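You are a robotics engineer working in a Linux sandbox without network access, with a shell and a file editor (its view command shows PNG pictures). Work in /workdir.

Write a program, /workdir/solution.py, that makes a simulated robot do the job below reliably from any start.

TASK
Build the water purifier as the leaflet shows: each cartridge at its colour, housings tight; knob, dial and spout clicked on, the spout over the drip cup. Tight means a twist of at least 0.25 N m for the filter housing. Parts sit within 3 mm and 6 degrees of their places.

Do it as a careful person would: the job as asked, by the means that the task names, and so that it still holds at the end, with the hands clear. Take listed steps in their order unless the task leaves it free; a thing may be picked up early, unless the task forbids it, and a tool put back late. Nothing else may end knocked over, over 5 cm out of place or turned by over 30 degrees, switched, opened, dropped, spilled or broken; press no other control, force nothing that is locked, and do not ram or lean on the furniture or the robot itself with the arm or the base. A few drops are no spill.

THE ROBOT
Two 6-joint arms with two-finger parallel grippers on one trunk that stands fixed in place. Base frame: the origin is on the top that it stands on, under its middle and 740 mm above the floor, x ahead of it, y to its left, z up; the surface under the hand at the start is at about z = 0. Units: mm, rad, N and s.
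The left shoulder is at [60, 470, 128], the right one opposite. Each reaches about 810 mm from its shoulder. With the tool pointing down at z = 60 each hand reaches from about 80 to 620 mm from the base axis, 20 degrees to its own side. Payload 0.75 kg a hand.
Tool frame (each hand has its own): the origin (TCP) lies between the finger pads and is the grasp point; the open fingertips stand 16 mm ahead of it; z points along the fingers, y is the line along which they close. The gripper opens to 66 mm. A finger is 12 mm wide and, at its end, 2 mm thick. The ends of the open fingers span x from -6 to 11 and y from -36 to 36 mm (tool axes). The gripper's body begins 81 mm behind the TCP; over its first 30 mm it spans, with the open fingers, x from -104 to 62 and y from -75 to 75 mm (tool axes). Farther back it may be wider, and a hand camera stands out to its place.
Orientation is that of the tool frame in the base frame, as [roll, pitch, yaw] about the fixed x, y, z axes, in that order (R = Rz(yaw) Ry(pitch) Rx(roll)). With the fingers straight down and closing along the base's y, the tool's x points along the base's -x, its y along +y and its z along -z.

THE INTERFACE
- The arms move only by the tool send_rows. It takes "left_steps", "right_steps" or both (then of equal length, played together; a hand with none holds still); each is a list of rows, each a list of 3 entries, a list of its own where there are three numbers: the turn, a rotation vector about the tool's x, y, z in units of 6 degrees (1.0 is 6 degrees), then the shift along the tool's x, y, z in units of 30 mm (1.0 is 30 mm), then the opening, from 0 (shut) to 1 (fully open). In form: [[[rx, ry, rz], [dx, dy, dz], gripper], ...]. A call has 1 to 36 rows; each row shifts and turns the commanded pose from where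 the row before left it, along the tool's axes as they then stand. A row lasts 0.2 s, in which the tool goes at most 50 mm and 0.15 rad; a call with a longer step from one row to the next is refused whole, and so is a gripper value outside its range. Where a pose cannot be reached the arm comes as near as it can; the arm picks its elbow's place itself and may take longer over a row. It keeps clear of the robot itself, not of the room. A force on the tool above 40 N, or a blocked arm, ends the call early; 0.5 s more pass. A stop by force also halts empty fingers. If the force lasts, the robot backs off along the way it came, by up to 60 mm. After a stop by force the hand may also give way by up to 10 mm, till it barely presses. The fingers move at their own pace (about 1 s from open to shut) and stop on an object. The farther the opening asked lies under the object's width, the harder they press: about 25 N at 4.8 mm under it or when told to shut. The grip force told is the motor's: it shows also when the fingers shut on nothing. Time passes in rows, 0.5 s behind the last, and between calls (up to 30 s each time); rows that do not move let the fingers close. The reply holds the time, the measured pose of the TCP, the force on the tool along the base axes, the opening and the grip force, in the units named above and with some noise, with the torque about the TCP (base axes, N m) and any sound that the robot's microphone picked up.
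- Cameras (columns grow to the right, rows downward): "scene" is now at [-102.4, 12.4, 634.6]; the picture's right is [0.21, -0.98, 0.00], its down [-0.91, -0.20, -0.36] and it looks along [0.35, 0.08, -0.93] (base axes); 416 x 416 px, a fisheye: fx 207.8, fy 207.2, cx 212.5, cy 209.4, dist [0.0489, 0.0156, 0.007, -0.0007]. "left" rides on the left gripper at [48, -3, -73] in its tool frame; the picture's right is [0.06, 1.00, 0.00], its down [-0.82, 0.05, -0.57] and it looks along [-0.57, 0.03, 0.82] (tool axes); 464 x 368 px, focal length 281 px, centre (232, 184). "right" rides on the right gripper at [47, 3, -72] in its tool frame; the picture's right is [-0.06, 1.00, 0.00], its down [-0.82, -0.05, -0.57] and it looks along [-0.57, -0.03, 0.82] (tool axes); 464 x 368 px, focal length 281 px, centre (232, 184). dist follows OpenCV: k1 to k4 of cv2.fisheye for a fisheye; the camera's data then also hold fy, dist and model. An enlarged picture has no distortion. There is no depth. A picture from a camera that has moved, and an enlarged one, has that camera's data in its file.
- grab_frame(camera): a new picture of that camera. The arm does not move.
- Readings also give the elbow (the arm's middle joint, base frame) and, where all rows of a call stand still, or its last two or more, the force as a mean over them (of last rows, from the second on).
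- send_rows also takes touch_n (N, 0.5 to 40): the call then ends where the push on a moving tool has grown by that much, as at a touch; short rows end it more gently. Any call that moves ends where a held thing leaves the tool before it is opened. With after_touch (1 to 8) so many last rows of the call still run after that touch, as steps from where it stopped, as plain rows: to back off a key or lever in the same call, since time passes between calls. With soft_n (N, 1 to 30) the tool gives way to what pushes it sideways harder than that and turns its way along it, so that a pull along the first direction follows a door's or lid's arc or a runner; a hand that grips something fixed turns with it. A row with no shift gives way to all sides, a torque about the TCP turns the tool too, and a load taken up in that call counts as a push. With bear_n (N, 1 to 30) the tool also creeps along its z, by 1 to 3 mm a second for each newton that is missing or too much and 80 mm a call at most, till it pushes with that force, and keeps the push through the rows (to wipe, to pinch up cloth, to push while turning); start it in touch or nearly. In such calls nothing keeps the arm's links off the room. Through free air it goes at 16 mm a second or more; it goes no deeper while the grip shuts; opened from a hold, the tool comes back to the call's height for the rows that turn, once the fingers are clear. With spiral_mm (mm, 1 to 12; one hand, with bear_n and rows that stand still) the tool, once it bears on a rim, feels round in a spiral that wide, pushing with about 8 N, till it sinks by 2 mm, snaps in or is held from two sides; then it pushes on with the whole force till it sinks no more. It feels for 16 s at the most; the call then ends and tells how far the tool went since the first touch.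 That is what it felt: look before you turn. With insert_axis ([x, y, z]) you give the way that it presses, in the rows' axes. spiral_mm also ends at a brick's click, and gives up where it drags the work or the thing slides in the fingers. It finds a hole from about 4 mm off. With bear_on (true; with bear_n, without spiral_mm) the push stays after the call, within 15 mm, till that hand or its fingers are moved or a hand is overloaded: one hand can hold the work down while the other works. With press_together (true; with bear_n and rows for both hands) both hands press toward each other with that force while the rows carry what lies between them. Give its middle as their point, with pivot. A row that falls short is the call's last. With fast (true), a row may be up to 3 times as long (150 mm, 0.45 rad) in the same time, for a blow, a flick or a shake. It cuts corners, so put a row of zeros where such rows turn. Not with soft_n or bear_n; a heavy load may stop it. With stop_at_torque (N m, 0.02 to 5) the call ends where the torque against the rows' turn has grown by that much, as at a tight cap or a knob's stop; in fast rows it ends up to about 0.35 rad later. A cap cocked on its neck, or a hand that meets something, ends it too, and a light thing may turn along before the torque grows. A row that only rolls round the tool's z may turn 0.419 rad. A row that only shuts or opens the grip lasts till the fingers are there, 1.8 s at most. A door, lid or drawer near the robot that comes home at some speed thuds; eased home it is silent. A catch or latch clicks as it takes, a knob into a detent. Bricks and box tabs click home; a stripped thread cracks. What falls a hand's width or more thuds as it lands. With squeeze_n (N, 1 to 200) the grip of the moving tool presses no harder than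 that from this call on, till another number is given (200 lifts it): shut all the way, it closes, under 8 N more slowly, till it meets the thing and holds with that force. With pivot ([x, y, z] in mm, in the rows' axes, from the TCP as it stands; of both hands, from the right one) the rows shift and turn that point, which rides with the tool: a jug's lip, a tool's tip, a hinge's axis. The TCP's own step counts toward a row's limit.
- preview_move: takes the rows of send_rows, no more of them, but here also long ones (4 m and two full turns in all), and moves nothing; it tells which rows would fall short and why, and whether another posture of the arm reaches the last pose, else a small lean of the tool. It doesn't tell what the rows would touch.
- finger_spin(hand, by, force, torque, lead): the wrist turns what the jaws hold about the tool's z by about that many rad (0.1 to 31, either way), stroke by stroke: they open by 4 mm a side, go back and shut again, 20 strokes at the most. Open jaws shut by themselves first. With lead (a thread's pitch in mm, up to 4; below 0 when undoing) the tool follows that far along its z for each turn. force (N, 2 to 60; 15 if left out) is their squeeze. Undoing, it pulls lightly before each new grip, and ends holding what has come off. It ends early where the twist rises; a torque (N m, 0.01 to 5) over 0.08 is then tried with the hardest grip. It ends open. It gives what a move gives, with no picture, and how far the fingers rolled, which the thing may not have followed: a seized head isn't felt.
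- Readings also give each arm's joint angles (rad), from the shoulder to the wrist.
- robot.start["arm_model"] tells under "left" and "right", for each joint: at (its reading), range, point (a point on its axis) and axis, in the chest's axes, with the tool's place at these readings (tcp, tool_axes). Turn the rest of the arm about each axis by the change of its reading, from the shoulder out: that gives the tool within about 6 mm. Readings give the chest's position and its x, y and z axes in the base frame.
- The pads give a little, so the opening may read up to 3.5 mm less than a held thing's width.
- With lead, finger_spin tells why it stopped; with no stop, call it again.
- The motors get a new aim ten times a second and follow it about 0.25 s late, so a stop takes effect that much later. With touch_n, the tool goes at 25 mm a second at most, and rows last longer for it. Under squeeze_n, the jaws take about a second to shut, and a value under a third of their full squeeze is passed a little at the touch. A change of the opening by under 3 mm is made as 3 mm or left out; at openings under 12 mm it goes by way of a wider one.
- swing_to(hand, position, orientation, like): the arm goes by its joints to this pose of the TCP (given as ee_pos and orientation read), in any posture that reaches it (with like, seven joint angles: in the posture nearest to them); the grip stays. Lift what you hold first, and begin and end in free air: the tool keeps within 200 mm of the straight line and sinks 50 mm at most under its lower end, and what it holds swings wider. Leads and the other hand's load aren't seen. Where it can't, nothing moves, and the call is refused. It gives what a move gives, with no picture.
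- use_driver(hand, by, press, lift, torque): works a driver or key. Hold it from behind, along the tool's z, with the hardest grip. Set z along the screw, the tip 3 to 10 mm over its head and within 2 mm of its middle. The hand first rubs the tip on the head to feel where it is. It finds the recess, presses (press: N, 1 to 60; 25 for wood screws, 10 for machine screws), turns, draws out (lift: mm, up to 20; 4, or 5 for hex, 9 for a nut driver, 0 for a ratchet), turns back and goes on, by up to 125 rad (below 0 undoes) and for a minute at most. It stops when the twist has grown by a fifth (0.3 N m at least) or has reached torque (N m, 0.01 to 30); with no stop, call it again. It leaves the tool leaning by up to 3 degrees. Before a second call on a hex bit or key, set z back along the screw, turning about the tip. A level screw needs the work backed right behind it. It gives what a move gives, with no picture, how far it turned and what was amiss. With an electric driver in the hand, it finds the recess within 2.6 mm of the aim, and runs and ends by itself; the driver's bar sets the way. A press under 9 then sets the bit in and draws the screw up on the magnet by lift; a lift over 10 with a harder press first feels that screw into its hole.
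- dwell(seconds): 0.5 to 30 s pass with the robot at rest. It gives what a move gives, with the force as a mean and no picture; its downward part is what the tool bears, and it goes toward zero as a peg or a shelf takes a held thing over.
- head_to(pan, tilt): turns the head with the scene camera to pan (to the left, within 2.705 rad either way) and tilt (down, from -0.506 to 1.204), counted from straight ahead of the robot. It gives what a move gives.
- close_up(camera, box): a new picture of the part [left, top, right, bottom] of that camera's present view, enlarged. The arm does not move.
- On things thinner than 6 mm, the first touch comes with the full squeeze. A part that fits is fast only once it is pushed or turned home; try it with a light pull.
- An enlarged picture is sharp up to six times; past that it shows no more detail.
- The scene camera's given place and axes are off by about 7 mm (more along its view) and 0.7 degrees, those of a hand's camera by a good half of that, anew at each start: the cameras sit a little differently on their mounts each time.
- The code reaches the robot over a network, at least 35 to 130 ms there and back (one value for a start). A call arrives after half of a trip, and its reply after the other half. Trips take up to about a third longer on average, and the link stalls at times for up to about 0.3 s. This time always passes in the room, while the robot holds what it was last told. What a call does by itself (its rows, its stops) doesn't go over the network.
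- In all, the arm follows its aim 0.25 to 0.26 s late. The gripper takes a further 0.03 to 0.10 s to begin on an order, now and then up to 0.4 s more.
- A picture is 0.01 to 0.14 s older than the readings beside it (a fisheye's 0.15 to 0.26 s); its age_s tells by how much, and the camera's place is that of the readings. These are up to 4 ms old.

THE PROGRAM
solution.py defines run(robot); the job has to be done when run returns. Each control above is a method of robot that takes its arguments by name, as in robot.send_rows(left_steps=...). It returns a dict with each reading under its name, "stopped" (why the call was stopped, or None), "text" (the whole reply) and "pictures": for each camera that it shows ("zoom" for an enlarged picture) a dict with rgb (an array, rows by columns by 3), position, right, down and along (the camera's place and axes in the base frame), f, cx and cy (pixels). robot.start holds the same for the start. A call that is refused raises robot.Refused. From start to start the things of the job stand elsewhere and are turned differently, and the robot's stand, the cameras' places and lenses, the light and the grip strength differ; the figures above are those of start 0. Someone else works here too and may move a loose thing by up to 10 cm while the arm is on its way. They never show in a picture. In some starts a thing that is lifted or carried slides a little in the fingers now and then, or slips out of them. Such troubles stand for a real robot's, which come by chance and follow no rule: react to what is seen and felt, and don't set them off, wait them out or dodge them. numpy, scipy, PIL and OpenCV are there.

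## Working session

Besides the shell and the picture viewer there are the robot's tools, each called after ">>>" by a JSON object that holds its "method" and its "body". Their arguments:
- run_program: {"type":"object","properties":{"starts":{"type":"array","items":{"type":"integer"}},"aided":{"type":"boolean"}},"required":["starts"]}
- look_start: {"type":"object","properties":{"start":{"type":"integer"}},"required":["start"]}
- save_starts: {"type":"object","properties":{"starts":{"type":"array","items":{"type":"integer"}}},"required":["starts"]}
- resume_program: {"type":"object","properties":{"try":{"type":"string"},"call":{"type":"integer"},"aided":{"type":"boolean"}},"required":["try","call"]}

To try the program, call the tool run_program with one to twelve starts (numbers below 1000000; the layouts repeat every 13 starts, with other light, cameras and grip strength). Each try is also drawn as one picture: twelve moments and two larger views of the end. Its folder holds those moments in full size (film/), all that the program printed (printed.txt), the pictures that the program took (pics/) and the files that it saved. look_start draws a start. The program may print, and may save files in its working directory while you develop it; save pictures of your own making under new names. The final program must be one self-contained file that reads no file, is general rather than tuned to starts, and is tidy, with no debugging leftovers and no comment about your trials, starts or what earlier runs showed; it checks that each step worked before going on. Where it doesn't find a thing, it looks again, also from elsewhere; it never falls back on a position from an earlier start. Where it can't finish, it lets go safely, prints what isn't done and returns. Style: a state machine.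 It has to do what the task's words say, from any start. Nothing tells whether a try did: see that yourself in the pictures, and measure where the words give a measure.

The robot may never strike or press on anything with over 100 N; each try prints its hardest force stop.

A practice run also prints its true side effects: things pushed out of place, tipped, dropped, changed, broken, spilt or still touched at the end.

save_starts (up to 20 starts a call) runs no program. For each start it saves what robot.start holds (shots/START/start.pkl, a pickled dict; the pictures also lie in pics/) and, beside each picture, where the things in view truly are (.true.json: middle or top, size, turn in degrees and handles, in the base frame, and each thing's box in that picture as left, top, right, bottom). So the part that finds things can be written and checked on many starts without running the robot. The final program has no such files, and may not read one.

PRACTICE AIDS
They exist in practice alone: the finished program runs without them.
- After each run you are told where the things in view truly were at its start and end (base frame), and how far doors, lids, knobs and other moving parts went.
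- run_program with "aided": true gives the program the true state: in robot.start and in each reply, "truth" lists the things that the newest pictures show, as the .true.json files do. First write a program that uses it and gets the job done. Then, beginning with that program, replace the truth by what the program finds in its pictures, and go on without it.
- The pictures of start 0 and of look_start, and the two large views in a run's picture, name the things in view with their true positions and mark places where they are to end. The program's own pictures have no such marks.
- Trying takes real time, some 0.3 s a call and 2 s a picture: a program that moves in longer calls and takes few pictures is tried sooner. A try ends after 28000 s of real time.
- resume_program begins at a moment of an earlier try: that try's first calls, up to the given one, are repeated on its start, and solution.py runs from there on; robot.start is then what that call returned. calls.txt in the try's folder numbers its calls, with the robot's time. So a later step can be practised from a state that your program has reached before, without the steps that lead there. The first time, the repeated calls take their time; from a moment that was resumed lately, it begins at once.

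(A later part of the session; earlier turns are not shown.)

```bash
cd /workdir/dev; sed -n 420,700p src/80_job.py
```

```text
        base = self.bench.base
        seen = self.fit_base(self.arm.look(), base, [0.003, 0.003, 0.005, 1.2, 1.2, 0.7])
        if seen is not None:
            self.bias = seen @ inverse(base)
            return
        Scan(self.head.look(), self.bench).find_base()
        if self.bench.base is not base:
            self.move.goal = self.bench.base @ inverse(base) @ self.move.goal
            raise Trouble("the base has been shifted")

    # states: getting ready

    def orient(self):
        """Finds the base and what stands around it."""
        self.park()
        self.head.turn_to(*HEAD_POSES[self.false_starts % len(HEAD_POSES)])
        view = self.head.look()
        fit = find_base(view)
        say('base', fit.pose[:3, 3], heading(fit.pose) / DEG, fit.found, fit.visible)  #dev
        if fit.found < 0.5:
            raise Trouble("the base is not to be seen")
        self.calibration = Calibration(self.rig.arms, self.head, view, fit)
        self.lay_out(view)
        return self.calibrate

    def calibrate(self):
        """Lets each hand look at its fingers, and at the base from several sides."""
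        calibration = self.calibration
        for arm in self.rig.arms:
            fingers_seen, seen = calibration.see_fingers(arm), 0
            calibration.solve()
            for lean, roll, distance, along in CALIBRATION_VIEWS:
                if self.aim_camera(arm, carry(calibration.base, (along, 0, DECK)), lean, roll, distance):
                    fingers_seen = fingers_seen or calibration.see_fingers(arm)
                    seen += calibration.see_base(arm, (0.16, 0.08, 0.05)[min(seen, 2)])
                    say(arm.side, fingers_seen, seen, arm.offsets * 100, step_between(arm.told_mount, arm.mount) * [100, 100, 100, 1, 1, 1], calibration.base[:2, 3], heading(calibration.base) / DEG)  #dev
            self.park()
            if seen < 4 - bool(self.false_starts) or not fingers_seen:
                raise Trouble(f"the {arm.side} hand has not seen enough to be calibrated")
        say('misses', np.linalg.norm(calibration.misses(calibration.state)[39:].reshape(-1, 6), axis=1))  #dev
        self.lay_out(self.head.look())
        if self.bench.base is not calibration.base:
            raise Trouble("the base has been shifted during the calibration")
        return self.choose

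    # states: fetching a part

    def choose(self):
        """Goes on to the leaflet's next step."""
        self.part = next((part for part in self.bench.parts if not part.done), None)
        if self.part is None:
            return self.finish
        return self.seize if self.part.home else self.survey

    def survey(self):
        """Looks over the table, where things may have been moved."""
        self.park()
        view = self.head.look()
        scan = Scan(view, self.bench, self.last_survey if self.part.losses and self.part.tries % 5 else None)
        scan.find_base()
        for part in self.bench.parts:
            if part.done and part.kind in (FILTER, DRIP_CUP) and scan.has_left(part):
                part.lose(part.pose)
                raise Trouble(f"the {part.name} has come off its seat")
        scan.find_loose_things()
        show_bench(scan)  #dev
        if self.part.losses:
            return self.search if self.part.pose is None else self.visit
        self.last_survey = view
        return self.plan if self.bench.supply(self.part) else self.search

    def search(self):
        """Looks for a missing part with the hands' cameras, first where it was lost."""
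        part, arms = self.part, self.rig.arms
        looks = [(arm, pose[:2, 3], roll, 240) for pose in part.losses[-1:] for arm in arms for roll in (1, -1)]
        looks += [(arm, (x, y * arm.sign), 0, 340) for arm in arms for x, y in SEARCH_SPOTS]
        for arm, spot, roll, distance in looks:
            self.park(but=arm)
            if self.aim_camera(arm, np.r_[spot, 0], -0.35, roll, distance):
                Scan(arm.look(), self.bench).find_part(part)
                if part.pose is not None:
                    return self.visit
        if not self.bench.supply(part):
            raise Trouble(f"the {part.name} is not to be seen")
        return self.plan

    def visit(self):
        """Brings a hand's camera to a part that has fallen."""
        middle = carry(self.part.pose, self.kind.shape.centre)
        arms = sorted(self.rig.arms, key=lambda arm: np.linalg.norm(arm.shoulder - middle))
        for arm in arms[::-1] if len(self.part.losses) % 4 == 3 else arms:
            self.park(but=arm)
            if self.aim_camera(arm, middle, 0.0, 0.0, 130 + self.kind.shape.size):
                self.move = Move(arm, arm.pose, arm.pose, 0.0)
                return self.review
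        return self.plan

    def review(self):
        """Looks how a part lies after a fall or a failed grasp; on a seat it may be where it belongs."""
        self.find_close_by()
        part = self.part
        for twin in self.bench.twins(part) * (not self.kind.clicks):
            seat = self.bench.base @ twin.seat
            if part.pose[2, 2] > 0.95 and np.linalg.norm((part.pose - seat)[:3, 3] * (1, 1, 0.4)) < 7:
                twin.swap(part)
                self.part, self.bias, twin.losses = twin, np.eye(4), ()
                self.move = Move(self.arm, self.arm.pose, self.arm.pose, 0.0, seat, True)
                return self.inspect
        return self.plan

    def plan(self):
        self.part.tries += 1
        if self.part.tries > MOST_TRIES:
            return self.give_up
        self.move = self.bench.plan(self.part)
        if self.move is None:
            if self.part.pose is not None:  # it may have been mistaken
                self.part.lose(self.part.pose)
            raise Trouble(f"no hand can bring the {self.part.name} to its place")
        if self.last_survey:
            self.last_survey.cover(carry(self.part.pose, surface_points(self.kind.shape)), 4)
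        say('PLAN', self.part.name, self.arm.side, 'merit %.2f' % self.move.merit, 'seat' if self.move.final else (self.move.goal[:2, 3], heading(self.move.goal) / DEG), 'leans %.0f %.0f' % (angle_between(self.move.take[:3, 2], -UP) / DEG, angle_between(self.move.put[:3, 2], -UP) / DEG), 'from', self.part.pose[:3, 3], 'truth', versus(self, self.part.pose))  #dev
        return self.approach

    def approach(self):
        self.park(but=self.arm)
        self.arm.set_jaw(spread_for(self.kind))
        try:
            self.go(self.arm, backed(self.move.take))
        except Trouble:
            self.part.tried += (self.move.take,)
            raise
        return self.locate

    def locate(self):
        """Looks at the part from close by."""
        part, move = self.part, self.move
        grasp = inverse(part.pose) @ move.take
        step = self.find_close_by()
        move.take = part.pose @ grasp
        quality = self.bench.quality(self.arm, part, part.pose, move.take[None])[0]
        if np.linalg.norm(step[3:]) > 14 or np.linalg.norm(step[:3]) > 0.12 or quality < min(move.merit, 0) - 1:
            return self.plan
        return self.grasp

    def grasp(self):
        """Takes the part; a ring that has slipped before is taken deeper."""
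        arm = self.arm
        take = backed(self.move.take, -0.8 * min(len(self.part.tried), 2) * (self.kind is SEAL))
        self.part.tried += (take,)
        arm.glide(backed(take, 38))
        arm.settle(backed(take, 38), 2.5)
        arm.glide(take, 25, touch_n=25)
        error = arm.settle(take, 1.0)
        miss = step_between(np.eye(4), inverse(arm.pose) @ take) * (0, 1, 0, 1, 0, 1)
        self.grip = nudged(np.eye(4), miss) @ inverse(take) @ self.part.pose
        arm.set_jaw(0)
        say('grasp err %.1f' % error, 'opening', arm.opening, 'force', arm.reads('finger_force'), 'shift', step_between(self.part.pose, arm.pose @ self.grip)[3:])  #dev
        self.check_hold()
        return self.retreat if self.holds_by_edges() else self.lift

    def lift(self):
        """Lifts the part. A spout that is loose on its stub is swivelled instead; a clicked one has to come off."""
        entry, held = self.bench.entry(self.part, self.part.pose), self.arm.pose @ self.grip
        fast = self.kind is SWAN_NECK and self.is_on_stub(held) and self.clicked()
        if entry and self.kind is SWAN_NECK and not fast:
            held = straightened(held)
            self.arm.glide(held @ inverse(self.grip), 15)
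            if self.is_on_stub(held) and self.is_on_stub(self.move.goal) and self.swivel_path() is not None:
                return self.swivel
        self.arm.glide(shifted(held @ inverse(self.grip), UP * max(entry + HOVER, LIFT)), 40)
        self.check_hold()
        if fast and self.clicked():  # the base has come along: it is let down gently, and a few such pulls will do
            self.arm.glide(held @ inverse(self.grip), 20, touch_n=20)
            self.part.tries += MOST_TRIES // 5
            self.move.goal, self.move.final = self.bench.base @ self.part.seat, True
            return self.release
        if not self.kind.long:
            self.measure_grip()
        return self.bring

    # states: putting it on

    def bring(self):
        """Carries the part over its goal, or over a free spot if the grip will not do for the goal."""
        self.part.losses = self.part.leads = self.part.tried = ()
        self.rig.sounds = []
        self.bias = np.eye(4)
        if not self.bench.adapt(self.move, self.part, self.grip) or not self.goal_in_reach() or self.holds_too_low():
            self.move = self.bench.plan_rest(self.part, self.arm, self.grip)
        spare = min(self.kind.shape.height / 4, 25)  # a tall part may hang lower than it did
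        overs = np.array([self.over_goal(max(self.entry + HOVER, LIFT) + spare * share) for share in (1, 0.5, 0)])
        self.go(self.arm, overs[np.argmax(np.r_[self.arm.solve(overs[:2])[1] > 0, True])])
        return self.align

    def align(self):
        self.check_hold()
        if self.entry:
            self.measure_goal()
        if self.measure_grip():
            raise Trouble(f"the {self.part.name} has slid in the fingers")
        if not self.entry:
            return self.set_down
        return {SEAL: self.hook_ring, SWAN_NECK: self.line_up}.get(self.kind, self.insert)

    def line_up(self):
        """Holds the spout just over its stub, and corrects for what the free hand sees there."""
        for _ in range(3):
            self.centre(self.entry + 8)
            if self.measure_socket() < 3:
                break
        self.park(but=self.arm)
        return self.insert

    def swivel(self):
        """Turns the spout on its stub; before it is clicked on, looks how it is held and corrects for that."""
        for look in (True, False):
            path = self.swivel_path()
            stopped = "out of reach" if path is None else self.arm.follow(path, free=False)
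            if stopped:
                raise Trouble(f"the {self.part.name} does not swivel: {stopped}")
            self.check_hold()
            if self.holds_by_edges() or not self.move.final:
                return self.release
            if look:
                self.bias = pose_of(place=(self.arm.pose @ self.grip - self.move.goal)[:3, 3] * (1, 1, 0))
                self.measure_grip()
        return self.click

    def set_down(self):
        self.arm.glide(self.over_goal(8), 40, touch_n=25)
        self.descend(-1.5)
        return self.release

    def hook_ring(self):
        """Dips the ring's free side over the head, draws it against the head and lowers the held side."""
        arm, tool = self.arm, self.tool_for(self.goal)
        side = unit((carry(tool, PINCH) - self.goal[:3, 3]) * (1, 1, 0))

        def at(height, beyond, tilt=HOOK_TILTS[0]):
            return shifted(tool @ self.grip @ hooked(inverse(self.grip), tilt), UP * height - side * beyond)

        arm.glide(at(28, 4), 30)
        arm.settle(at(28, 4), 1.0, self.grip[:3, 3], upright=0.4)
        dip = arm.solve(at(19, 4))[0]
        corners = [arm.joints, dip, dip, arm.pushing(at(19, 0), 2 * side),
                   arm.pushing(at(SEAL.drop, 0, HOOK_TILTS[1]), 2 * side - 1.5 * UP)]
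        arm.follow(np.concatenate([np.linspace(a, b, 6)[1:] for a, b in zip(corners, corners[1:])]), free=False)
        overshoot = self.held_miss() @ side
        say('hook', overshoot, self.held_miss(), arm.reads('contact_force'), 'side', side)  #dev
        arm.ease()
        self.check_hold()
        if overshoot > 4:
            raise Trouble(f"the {self.part.name} has not caught on its head")
        return self.release

    def insert(self):
        """Lowers the part onto its place, and feels for the way where it stands on something."""
        kind = self.kind
        pressed = kind is SWAN_NECK and self.move.final
        lowest = 4 if pressed else 1.5 if kind.clicks else kind.drop - 1.5
        entered = max(self.entry - 7, lowest)
        self.centre(self.entry + 4)
        if kind is DRIP_GRILLE:  # the fingertips meet the cup's rim, and would wedge if they pressed on it
            self.descend(lowest)
            self.arm.ease()
            return self.release
        self.feel_down(entered, 4.5 if kind is BOWL else 1.5)
        if entered > lowest + 30:
            self.centre(lowest + 9)
        if kind is BOWL or kind.clicks:
            if entered > lowest and self.descend(lowest) > 10:
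                raise Trouble(f"the {self.part.name} jams on its way down")
        elif entered > lowest:
            self.feel_down(lowest, 1.5)
        return self.click if pressed else self.release

    def click(self):
        """Pushes the spout home. If the fingers slide instead, it is left on its stub for a new grip."""
        self.push_to_click()
        if not self.clicked():
```

```bash
cd /workdir/dev; sed -n 700,960p src/80_job.py
```

```text
        if not self.clicked():
            self.measure_grip()
            if np.linalg.norm(self.held_miss() * (1, 1, 0.5)) > 6:
                raise Trouble(f"the {self.part.name} has not clicked on")
        return self.release

    def release(self):
        self.arm.set_jaw(spread_for(self.kind, letting_go=True))
        self.part.pose, self.grip = self.arm.pose @ self.grip, None
        self.back_away()
        return self.inspect

    def inspect(self):
        """Looks whether the part has stayed where it was put. A housing is proved by screwing it on."""
        part, final = self.part, self.move.final
        if not (final and self.kind is BOWL):
            if self.kind is SWAN_NECK and not self.entry:
                fit = self.sight(self.goal, 9, [0], 0.012, expected=True)
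            elif self.kind is SWAN_NECK and self.clicked():
                fit = Fit(self.sight_heading(self.goal))
            elif self.kind is SWAN_NECK:
                fit = self.sight(shifted(self.goal, 3 * UP * final) @ SPOUT_LOOSE, 3, [0], 0.006, expected=True)
                fit.pose = self.sight_heading(fit.pose) if fit.outline >= 0.4 else fit.pose
            else:
                tilt = 0.11 if self.kind in (SEAL, DRIP_GRILLE) else 0.02
                fit = self.sight(self.goal, 6, np.arange(-4, min(self.entry, 16) + 5, 2), tilt, expected=True)
            part.pose, miss = fit.pose, step_between(self.goal, fit.pose)
            if fit.outline < 0.4 and not (self.kind.clicks and self.clicked()):
                part.lose(self.goal)
                raise Trouble(f"the {part.name} has not stayed where it was put")
            if not final:
                return self.survey
            if self.kind.clicks:
                amiss = not self.clicked() or self.kind is SWAN_NECK and abs(miss[2]) > ASKEW
            else:
                amiss = np.linalg.norm(miss[3:]) > 4 or np.linalg.norm(miss[:2]) > 5 * DEG
            cocked = np.linalg.norm(miss[3:5]) < 4 and fit.pose[2, 2] > (0.95 if self.kind is SEAL else 0.88)
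            if amiss and cocked and self.kind.straddle and self.move.tamps < 3:
                return self.tamp
            if amiss:
                raise Trouble(f"the {part.name} does not sit right")
        part.pose = shifted(self.bench.base @ part.seat, UP * BOWL.drop * (self.kind is BOWL))
        part.home, part.done, part.turned = True, self.kind is not BOWL, 0.0
        return self.choose

    def tamp(self):
        """Pushes a part home with both fingertips: a dial till it clicks, a ring or a grille that is cocked."""
        arm, part, kind = self.arm, self.part, self.kind
        bearings, leans = grid(np.arange(0, 360, 10) * DEG, span(48, 8) * DEG).T
        axes, corners = tool_axes(bearings, leans), PINCH + 5.2 * np.sign(leans)[:, None] * X_AXIS
        top = np.r_[carry(part.pose, kind.shape.centre)[:2], self.goal[2, 3] + kind.shape.height + 1]
        tools = pose_of(axes, top - (axes @ corners[..., None])[..., 0])
        quality = stance_quality(arm, tools, 28, kind.straddle, self.bench.solids(part))
        quality -= np.abs(leans) + Rotation.from_matrix(axes @ arm.pose[:3, :3].T).magnitude()
        quality += np.abs(axes[:, :2, 1] @ part.pose[:2, 2]) * (25 if kind is DRIP_GRILLE else 5)
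        self.move.tamps += 1
        if quality.max() == -np.inf:
            raise Trouble(f"the {part.name} does not sit right")
        down = tools[quality.argmax()]
        arm.set_jaw(kind.straddle)
        self.go(arm, shifted(down, 28 * UP))
        arm.settle(shifted(down, 20 * UP), 0.8, upright=0.3)
        arm.follow(arm.line(down, 20), free=False, touch_n=20)
        say('tamp', arm.pose[:3, 3] - down[:3, 3], arm.opening)  #dev
        if kind.clicks:
            self.push_to_click()
        elif kind is SEAL:
            arm.press([-4 * UP, -7 * UP, -7 * UP])
        else:  # the high side is pressed down, and drawn off the cup's rim
            ways = turn(2, np.array([0, 0, 50, -50, 0]) * DEG) @ unit(part.pose[:3, 2] * (1, 1, 0))
            arm.press([-3 * UP] + [2.5 * way + 3.5 * (way @ arm.outward) * arm.outward - 4 * UP for way in ways])
        arm.glide(shifted(down, 14 * UP), 40)
        arm.glide(backed(down), 60)
        return self.inspect

    # states: screwing a housing tight

    def seize(self):
        """Brings a hand round the top of a housing that stands on its thread."""
        arm, stroke = self.bench.plan_stroke(self.part)
        say('stroke', arm.side, len(stroke.tools), stroke.tools[0, :3, 3], angle_between(stroke.tools[0, :3, 2], -UP) / DEG, 'door', stroke.door, angle_between(stroke.outside[:3, 2], -UP) / DEG, arm.solve(stroke.outside)[1])  #dev
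        self.park(but=arm)
        arm.set_jaw(FULL_OPENING)
        self.go(arm, stroke.outside)
        self.move, self.stroke = Move(arm, stroke.outside, stroke.outside, 0.0), stroke
        inside = arm.forward(self.along_stroke([stroke.door], self.part.turned)[0])
        arm.settle(stroke.outside, 2, upright=0.5, tries=5)
        arm.glide(inside, 25, touch_n=20)
        if arm.pose[2, 3] - inside[2, 3] > 9:
            raise Trouble(f"the fingers have not got round the {self.part.name}")
        arm.settle(inside, 1.5, tries=4)
        if self.part.turned > 2 * THREAD:
            return self.rethread
        self.swing(stroke.door, 0)
        return self.screw

    def swing(self, start, end):
        """Takes the open fingers round the housing, from one angle of the stroke to another."""
        if abs(end - start) > 0.05:
            angles = np.linspace(start, end, int(abs(end - start) / SPIN_STEP) + 2)
            self.arm.follow(self.along_stroke(angles, self.part.turned))

    def back_out(self):
        """Takes the open hand off the housing."""
        stroke, angles = self.stroke, np.arange(len(self.stroke.tools)) * SPIN_STEP
        gaps = np.abs(self.along_stroke(angles, self.part.turned) - self.arm.joints).max(1)
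        self.swing(angles[gaps.argmin()], stroke.door)
        self.stroke = None
        self.arm.glide(stroke.outside, 60)

    def screw(self):
        """One stroke of the wrist; slowly where the end of the thread is near."""
        arm, part = self.arm, self.part
        arm.set_jaw(0)
        if arm.opening < FILTER.width + 5:
            part.lose(part.pose)
        self.check_hold()
        sweep, pace = (len(self.stroke.tools) - 1) * SPIN_STEP, 0.03
        if part.turned < THREAD - 1.9:
            sweep, pace = min(sweep, THREAD - 1.5 - part.turned), 0.14
        angles = np.linspace(0, sweep, int(sweep / pace) + 2)[1:]
        before = arm.pose
        stopped = arm.follow(self.along_stroke(angles, part.turned + angles), free=False, stop_at_torque=0.15)
        tight = stopped and self.twist()
        swept = (np.arctan2(*before[1::-1, 1]) - np.arctan2(*arm.pose[1::-1, 1]) + 0.3) % (2 * np.pi) - 0.3
        part.turned += swept
        say('screw', stopped, 'turned %.2f' % part.turned, arm.reads('moment'), arm.opening)  #dev
        arm.set_jaw(FULL_OPENING if tight else LOOSE)
        if stopped:
            arm.rest()
        if tight:
            return self.leave_housing
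        if part.turned > 2 * THREAD:
            raise Trouble(f"the {part.name} does not take the thread")
        self.swing(swept, 0)
        return self.screw

    def rethread(self):
        """A housing that spins freely has dropped past the start of its thread. Lifts it and sets it on again."""
        arm, down = self.arm, self.arm.pose
        self.part.turned = THREAD
        arm.set_jaw(0)
        self.check_hold()
        arm.glide(shifted(down, (BOWL.drop + 6) * UP), 20, touch_n=20)
        say('rethread up', arm.pose[:3, 3] - down[:3, 3], arm.reads('contact_force'))  #dev
        arm.follow(arm.line(shifted(down, (BOWL.drop - 4) * UP), 10), free=False, touch_n=20)
        say('rethread down', arm.pose[:3, 3] - down[:3, 3], arm.reads('contact_force'))  #dev
        arm.ease()
        arm.set_jaw(LOOSE)
        self.part.turned = 0.0
        self.swing(self.stroke.door, 0)
        return self.screw

    def twist(self):
        """Turns on in small steps. Returns whether the housing holds against the twist."""
        for step in range(8):
            about = -UP @ self.arm.pose[:3, :3] * 0.02 / (6 * DEG)
            self.arm.send([[about.tolist(), [0, 0, 0], 0.0]] + [[[0, 0, 0], [0, 0, 0], 0.0]] * 3)
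            twist = self.arm.reads("moment")[2]
            say('twist', self.arm.reads('moment'), self.arm.joints[5])  #dev
            if twist > TWIST or step > 1 and twist < 0.3:
                break
        return twist > TWIST

    def leave_housing(self):
        part = self.part
        if part.turned < THREAD - 1.2:
            raise Trouble(f"the {part.name} binds before the end of its thread")
        part.pose, part.done = self.bench.base @ part.seat, True
        self.back_out()
        return self.choose

    # states: when something has gone wrong

    def recover(self, trouble):
        """The state to go on with after a trouble."""
        print(f"setback: {trouble}")
        if self.part is None:
            self.false_starts += 1
            return self.orient if self.false_starts < MOST_STARTS else self.give_up
        self.part.tries += 1
        if self.part.tries > MOST_TRIES:
            return self.give_up
        return self.withdraw if self.grip is not None and self.holds() else self.retreat

    def rise_clear(self):
        """Lifts the held part off whatever it is on."""
        self.arm.rest()
        entry = self.bench.entry(self.part, self.arm.pose @ self.grip)
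        if entry:
            self.arm.glide(shifted(self.arm.pose, UP * (entry + HOVER)), 30)

    def withdraw(self):
        """Lifts the part off and tries again, now and then with a new grip. If it does not come off, it is let go."""
        with suppress(Trouble):
            self.rise_clear()
        if self.bench.entry(self.part, self.arm.pose @ self.grip) > min(self.kind.entry / 2, 7):
            return self.retreat
        self.check_hold()
        self.measure_grip()
        if self.part.tries % 3 == 0 and self.kind is not SWAN_NECK:
            self.move = self.bench.plan_rest(self.part, self.arm, self.grip)
        return self.bring

    def retreat(self):
        """Opens the empty hand and takes it back."""
        missed = self.grip is not None and bool(self.part.tried)
        if self.grip is not None and not missed:
            self.part.lose(self.arm.pose @ self.grip)
        self.grip = None
        if self.move is None:
            return self.choose
        arm = self.arm
        arm.set_jaw(max(arm.opening, FULL_OPENING if self.stroke else spread_for(self.kind, letting_go=True)))
        arm.rest()
        with suppress(Trouble):
            if self.stroke:
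                self.back_out()
            elif arm.pose[2, 3] < 180:
                self.back_away()
        if missed:
            return self.review
        self.move = self.stroke = None
        return self.choose

    def give_up(self):
        """Sets down what is held and takes the hands away."""
        try:
            if self.grip is not None and self.holds():
                self.rise_clear()
                self.move = self.bench.plan_rest(self.part, self.arm, self.grip)
                self.go(self.arm, self.over_goal(max(self.entry + HOVER, LIFT)))
                self.set_down()
        except (Trouble, self.rig.robot.Refused) as trouble:
            print(f"setback: {trouble}")
        with suppress(Trouble, self.rig.robot.Refused):
            self.retreat()
        return self.finish

    def finish(self):
        """Takes the hands clear and tells what is left."""
        with suppress(Trouble, self.rig.robot.Refused):
            self.park()
        left = [part.name for part in (self.bench.parts if self.bench else leaflet_steps()) if not part.done]
        print("not done: " + ", ".join(left) if left else "the purifier is built")


def run(robot):
    job = Job(robot)
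    state = job.orient
    while state:
        try:
            state = state()
        except (Trouble, robot.Refused) as trouble:
            state = job.recover(trouble)
```

```bash
cd /workdir/dev; cat src/55_bench.py; cat cl1.py cl2.py
```

```text
# ------------------------------------------------------------------- bench

SPIN_STEP = 7.5 * DEG  # between the tool's poses along a screwing stroke
PITCH = 4.0
LOOSE = 62.0  # the opening at which the fingers go back round a housing
DETOUR = 0.4  # the merit that a stop on the way costs


def alike(shape, pose):
    """The poses that look the same and do as well as this one."""
    if shape in (RING, CARTRIDGE):
        return [pose, pose @ flipped(shape)][:1 if pose[2, 2] > 0.9 else 2]
    return [pose]


def turned(poses, step):
    """The poses turned round the origin in steps of so many degrees."""
    return (pose_of(turn(2, np.arange(0, 360, step) * DEG))[:, None] @ poses).reshape(-1, 4, 4)


def lying(shape):
    """The ways in which a shape lies on its side on a level top, with its middle over the origin."""
    if shape is SPOUT:
        axes, height = np.array([swing(unit(np.array([-0.05, side, -0.065])), UP) for side in (-1, 1)]), 8.5
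    else:
        axes, height = turn(1, np.pi / 2)[None], shape.radius - 0.5
    return pose_of(axes, UP * height - axes @ shape.centre)


def straightened(pose):
    """The pose of a spout that has been set upright on its peg; leaning as it rests, it would wedge."""
    return pose_of(swing(pose[:3, 2], UP) @ pose[:3, :3], pose[:3, 3] + UP)


@dataclass
class Move:
    """One carrying of a part: the hand, the tool's poses at both ends, and where the part goes."""
    arm: Arm
    take: np.ndarray
    put: np.ndarray
    merit: float
    goal: np.ndarray = None
    final: bool = False
    tamps: int = 0


@dataclass
class Stroke:
    """The tool's poses round a housing, the angle along them at which the hand comes and goes, and from where."""
    tools: np.ndarray
    door: float
    outside: np.ndarray


class Bench:
    """What is known of the table and of the things on it."""

    def __init__(self, arms, base):
        self.arms, self.base = arms, base
        self.parts = leaflet_steps()
        self.stands = {}  # the poses of the rings' board and of the spout's block
        self.fixtures = [box((-150, -50, 0), (25, 50, 700)), cylinder(62, 0, 20)]
        self.fixtures += [cylinder(118, 0, 20, arm.told_shoulder[:2]) for arm in arms]
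        self.fixtures += [cylinder(70, 0, 160, arm.told_shoulder[:2]) for arm in arms]

    def solids(self, *without):
        solids = [solid.placed(pose) for shape, pose in [(BASE, self.base), *self.stands.items()]
                  for solid in shape.solids]
        return solids + self.fixtures + [solid for part in self.parts
                                         if part.pose is not None and part not in without for solid in part.solids]

    def built(self):
        """The solids of the parts that are on their seats."""
        return [solid for part in self.parts if part.home for solid in part.solids]

    def floor(self, spots, margin=0.0):
        """The height of the top on which a thing would lie at each of the spots."""
        heights = np.zeros(len(spots))
        for shape, pose, height in ((RING_BOARD, self.stands.get(RING_BOARD), RIBS), (BASE, self.base, DECK)):
            if pose is not None:
                heights[(np.abs((spots - pose[:2, 3]) @ pose[:2, :2]) - margin < shape.half).all(1)] = height
        return heights

    def move_base(self, base):
        for part in self.parts:
            if part.home:
                part.pose = base @ inverse(self.base) @ part.pose
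        self.base = base

    def entry(self, part, pose):
        """How far a part at this pose has to rise to come off what it sits on."""
        foot = pose[:3, 3] + UP * min(pose[2, 2], 0) * part.kind.shape.height
        seats = [(self.base @ other.seat)[:3, 3] - foot for other in self.parts if other.kind is part.kind]
        heights = [seat[2] + part.kind.entry for seat in seats if np.linalg.norm(seat[:2]) < 12]
        if part.kind is SWAN_NECK and pose[2, 2] > 0.9:
            heights.append(PEG_TOP - pose[2, 3])
        return max(heights + [0.0])

    def supply(self, part):
        """The loose parts whose places are known and that would do for this one; those on the base go first."""
        loose = [other for other in self.twins(part) if other.pose is not None]
        return [other for other in loose if self.floor(other.pose[None, :2, 3], 25) == DECK] or loose

    def twins(self, part):
        """The parts like this one that are not on their seats."""
        return [other for other in self.parts if other.is_like(part) and not other.home]

    def quality(self, arm, part, pose, tools, letting_go=False):
        """How well a hand at each of the tool poses can take a part from a pose, or leave it there."""
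        kind, entry = part.kind, self.entry(part, pose)
        rise = max(entry + HOVER, LIFT)
        quality = stance_quality(arm, tools, rise, spread_for(kind, letting_go), self.solids(part),
                                 None if letting_go else kind.width)
        if kind is SWAN_NECK and entry and not letting_go:  # if it turns in the fingers, the arm needs reach to spare
            tools = straightened(pose) @ inverse(pose) @ tools
            quality[arm.solve(np.array([tools, shifted(tools, rise * UP)]))[1].min(0) < 0] = -np.inf
            quality -= 1.2 * arm.stretch(shifted(tools, rise * UP)) ** 2
        return quality

    def stances(self, arm, part, pose, grasps, letting_go):
        """For each grasp of a part at a pose: the best tool pose and its quality."""
        entry, spins = self.entry(part, pose), np.eye(4)[None]
        if part.kind.shape.round:
            spins = pose_of(turn(2, np.arctan2(pose[2, 1], pose[2, 0]) + np.arange(0, 360, 6) * DEG))
        ways = [grasps]
        if part.kind.wall and entry and letting_go:
            ways += [hooked(grasps, HOOK_TILTS[1]), shifted(hooked(grasps, HOOK_TILTS[0]), 14 * UP)]
        tools = pose @ spins @ np.array(ways)[:, :, None]
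        quality = self.quality(arm, part, pose, tools.reshape(-1, 4, 4), letting_go).reshape(tools.shape[:3]).min(0)
        for tried in () if letting_go else part.tried:
            quality -= 0.6 * (np.linalg.norm((tools[0] - tried)[..., :3, :] * (30, 30, 30, 1), axis=(-2, -1)) < 20)
        return tools[0, np.arange(len(grasps)), quality.argmax(1)], quality.max(1)

    def options(self, part, pose, grasps, letting_go=False):
        return [self.stances(arm, part, pose, grasps, letting_go) for arm in self.arms]

    def best_move(self, takes, puts, costs):
        moves = []
        for arm, (take, a), (put, b) in zip(self.arms, takes, puts):
            merit = np.minimum(a, b) + 0.2 * np.maximum(a, b) - costs
            i = merit.argmax()
            moves.append(Move(arm, take[i], put[i], merit[i]))
        return max(moves, key=lambda move: move.merit)

    def free_spots(self, part, radius, count):
        """Places on the table with room for so wide a thing."""
        spots = grid(np.arange(190, 520, 20.0), np.arange(-460, 461, 20.0), [0])
        room = clearance(spots[:, None] + np.outer((5, 60), UP), self.solids(part), 110) - radius
        chosen = []
        for i in np.argsort(np.abs(spots[:, 1]) / 8 - room):
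            if room[i] > 22 and all(np.linalg.norm(spots[i] - other) > 75 for other in chosen):
                chosen.append(spots[i])
        return chosen[:count]

    def stops(self, part, awkward):
        """Where a part can wait for a change of hand or of grasp; on its side, too, if things are awkward.
        The spout cannot stand, but it can swivel loosely on its stub."""
        shape = part.kind.shape
        if shape is SPOUT:
            stops = [self.base @ part.seat @ pose_of(turn(2, angle * DEG), 3 * UP) for angle in range(-45, 226, 15)]
        else:
            stops = [pose_of(place=spot) for spot in self.free_spots(part, shape.radius, 14)]
        if awkward and shape is not RING:
            stops += [shifted(way, spot) for spot in self.free_spots(part, shape.size / 2, 8 if shape.round else 5)
                      for way in turned(lying(shape), 45 if shape.round else 60)]
        return stops

    def best_way(self, part, awkward):
        """The first move of the best way to a part's seat: the way's merit, the move, and which twin it takes
        from what pose. A part goes straight there if a hand can do that well."""
        kind, seat = part.kind, self.base @ part.seat
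        grasps, costs, push_costs = grasps_of(kind, awkward)
        sources = [(other, pose, self.options(other, pose, grasps))
                   for other in self.supply(part) for pose in alike(kind.shape, other.pose)]
        puts = [[(tools, quality - push_costs)
                 for tools, quality in self.options(part, shifted(seat, UP * kind.drop), grasps, True)]]
        goals, onward = [seat], np.array([np.inf])
        if max(self.best_move(takes, puts[0], costs).merit for _, _, takes in sources) < 0.8:
            goals += self.stops(part, awkward)
            puts += [self.options(part, stop, grasps) for stop in goals[1:]]
            merits = np.array([[self.best_move(a, b, costs).merit for b in puts] for a in puts[1:]])
            onward = np.r_[np.inf, np.full(len(merits), -np.inf)]
            for _ in range(3 * bool(len(merits))):
                onward[1:] = (np.minimum(merits, onward) - DETOUR * (np.arange(len(goals)) > 0)).max(1)
        ways = []
        for (other, pose, takes), (i, there) in product(sources, enumerate(puts)):
            move = self.best_move(takes, there, costs)
            move.goal, move.final = goals[i], i == 0
            merit = min(move.merit, onward[i]) - DETOUR * (i > 0)
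            ways.append((merit + 0.01 * move.merit + 0.01 * min(onward[i], 3), move, other, pose))
        return max(ways, key=lambda way: way[0])

    def plan(self, part):
        """The next carrying of a part, or None if there is no way."""
        way = self.best_way(part, False)
        upright = way[3][2, 2] > 0.9  # then it is better cramped than laid on its side, where it may roll away
        if way[0] == -np.inf or way[0] < -1 and not upright:
            way = max(way, self.best_way(part, True), key=lambda way: way[0])
        merit, move, other, pose = way
        if merit == -np.inf:
            return None
        part.swap(other)
        part.pose = pose
        return move

    def adapt(self, move, part, grip):
        """Fits the end of a move to how the part sits in the fingers. Returns whether that can be done."""
        pose = shifted(move.goal, UP * part.kind.drop * move.final)
        (put,), (move.merit,) = self.stances(move.arm, part, pose, inverse(grip)[None], letting_go=True)
        if move.merit > -np.inf:
            move.put = put
        return move.merit > -CRAMPED / 2 or angle_between(move.put[:3, :3] @ grip[:3, 2], pose[:3, 2]) < 5 * DEG

    def plan_rest(self, part, arm, grip):
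        """A way to set down a part that a hand holds, upright if it can."""
        moves = [Move(arm, arm.pose, arm.pose, 0.0, stop) for stop in self.stops(part, True)]
        moves = [move for move in moves if self.adapt(move, part, grip) and move.merit > -np.inf]
        if not moves:
            raise Trouble(f"there is no place to set the {part.name} down")
        return max(moves, key=lambda move: move.merit + 2.5 * move.goal[2, 2] - arm.stretch(move.put)
                   - np.linalg.norm(move.put[:3, 3] - arm.pose[:3, 3]) / 500)

    def plan_stroke(self, part):
        """The hand and the stroke that turn a housing farthest, as upright as they can."""
        seat = self.base @ part.seat
        solids = self.solids(part)
        top = seat[:3, 3] + UP * (BOWL.drop + HOUSING.height)
        bearings = -np.arange(0, 4 * np.pi, SPIN_STEP)
        points = hand_points(LOOSE)
        ways = []
        for lean, depth in grid(np.array([0, 4, -4, 8, -8, 13, -13, 20, -20]) * DEG, (14, 26, 38, 50, 60)):
            tools = pose_of(tool_axes(bearings, lean), top - depth * UP)
            for arm in self.arms:
                q, room = arm.solve(tools)
                able = (room > 0) & (np.abs(q[:, 5] - arm.offsets[5]) < 2.9)
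                if not able.any():
                    continue
                able &= arm_clearance(arm, arm.solve(shifted(tools, -BOWL.drop * UP))[0], points, solids) > 5
                able &= clearance(spread_over(tools, points[FINGER_POINTS:]),
                                  [cylinder(27, 0, top[2], top[:2])]) > 7
                joined = able[:-1] & able[1:] & (np.abs(np.diff(q, axis=0)).max(1) < 0.4)
                for first in np.flatnonzero(able[:len(tools) // 2]):
                    count = np.argmin(np.r_[joined[first:first + 36], False])
                    merit = np.log(count + 0.01) - 5 * abs(lean) - depth / 80 + min(room[first], 0.2)
                    ways.append((merit, arm, tools[first:first + count + 1]))
        for _, arm, tools in sorted(ways, key=lambda way: -way[0]):
            stroke = len(tools) >= 5 and plan_door(arm, tools, top, solids)
            if stroke:
                return arm, stroke
        raise Trouble(f"no hand can turn the {part.name}")


def plan_door(arm, tools, top, solids):
    """A stroke with the best straight way between one of its poses and the air over the housing, or None."""
    sideways = np.cross(unit((top - arm.shoulder) * (1, 1, 0)), UP)
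    leans, index = grid(np.arange(0, 33, 8) * DEG, np.arange(len(tools))).T
    inside = tools[index.astype(int)]
    axes = rotation(leans[:, None] * sideways) @ inside[:, :3, :3]
    outside = pose_of(axes, top + 14 * UP - axes @ PINCH)
    ways = np.array([nudged(a, np.linspace(0, 1, 7)[:, None] * step_between(a, b)) for a, b in zip(inside, outside)])
    q, room = arm.solve(ways)
    points = hand_points(FULL_OPENING)
    gap = np.minimum(clearance(spread_over(ways, points), [cylinder(26, 0, top[2] - 1, top[:2])]),
                     arm_clearance(arm, q, points, solids)).min(1)
    able = (room.min(1) > 0) & (gap > 4.5) & (np.ptp(q, axis=1).max(1) < 1.0)
    best = np.argmax(np.where(able, np.minimum(room[:, -1], 0.25) * 8 + gap / 2 - leans - index / 100, -np.inf))
    return Stroke(tools, index[best] * SPIN_STEP, outside[best]) if able[best] else None


from hd1 import *
from hd1 import _U
import copy
def load(p): return _U(open(p,'rb')).load()[0]
def collar_job(d):
    for s in sorted(glob.glob(d+'/s*_plan.pkl')):
        job=load(s)
        if job.kind is SPOUT_COLLAR: return job
if __name__=='__main__':
    job=collar_job('/workdir/runs/060_start99'); b=job.bench; part=job.part; base=b.base
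    print(base[:3,3],heading(base)/DEG,[a.shoulder for a in b.arms])
    grasps,costs,push=grasps_of(part.kind,False); print(len(grasps))
    for d in [(0,0),(3,0),(-3,0),(0,3),(0,-3),(-6,0),(-3,-3),(-3,3),(6,0),(10,0),(-10,0)]:
        b.move_base(shifted(base,np.r_[d,0]))
        o=b.options(part,b.base@part.seat,grasps,True)
        m=b.plan(copy.copy(part)) if 0 else b.best_way(part,False)
        print(d,[np.round(q[np.isfinite(q)],2).tolist() for t,q in o],'way %.2f'%m[0],m[1].arm.side,m[1].final,m[1].goal[:3,3])
from cl1 import *
def transplant(full,cal):
    job=collar_job(full); c=load(cal)
    job.bench.arms=job.rig.arms=c.rig.arms; job.bench.move_base(c.bench.base); job.bench.stands=c.bench.stands
    job.bench.parts[-1].pose=c.bench.parts[-1].pose; job.part.pose=c.bench.parts[-2].pose
    return job
if __name__=='__main__':
    job=transplant('/workdir/runs/060_start99','/workdir/runs/071_start112/s0047_choose.pkl'); b=job.bench; part=job.part
    print(b.base[:3,3],heading(b.base)/DEG,[(a.shoulder,a.offsets) for a in b.arms])
    grasps,costs,push=grasps_of(part.kind,False)
    lean=np.array([angle_between(g[:3,2],-UP)/DEG*np.sign(g[0,2]) for g in grasps]).round(); print(lean)
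    for t,q in b.options(part,b.base@part.seat,grasps,True): print('put',[(l,round(x,2)) for l,x in zip(lean.tolist(),q.tolist()) if x>-99])
    for i in range(5):
        for t,q in b.options(part,part.pose,grasps): print('  take',[(l,round(x,2)) for l,x in zip(lean.tolist(),q.tolist()) if x>-99 and abs(l)>30])
        m=b.best_way(part,False); print('way %.2f'%m[0],m[1].arm.side,'%.2f'%m[1].merit,m[1].final,m[1].goal[:3,3],angle_between(m[1].take[:3,2],-UP)/DEG)
        if m[1].final: break
        part.pose=m[1].goal
```

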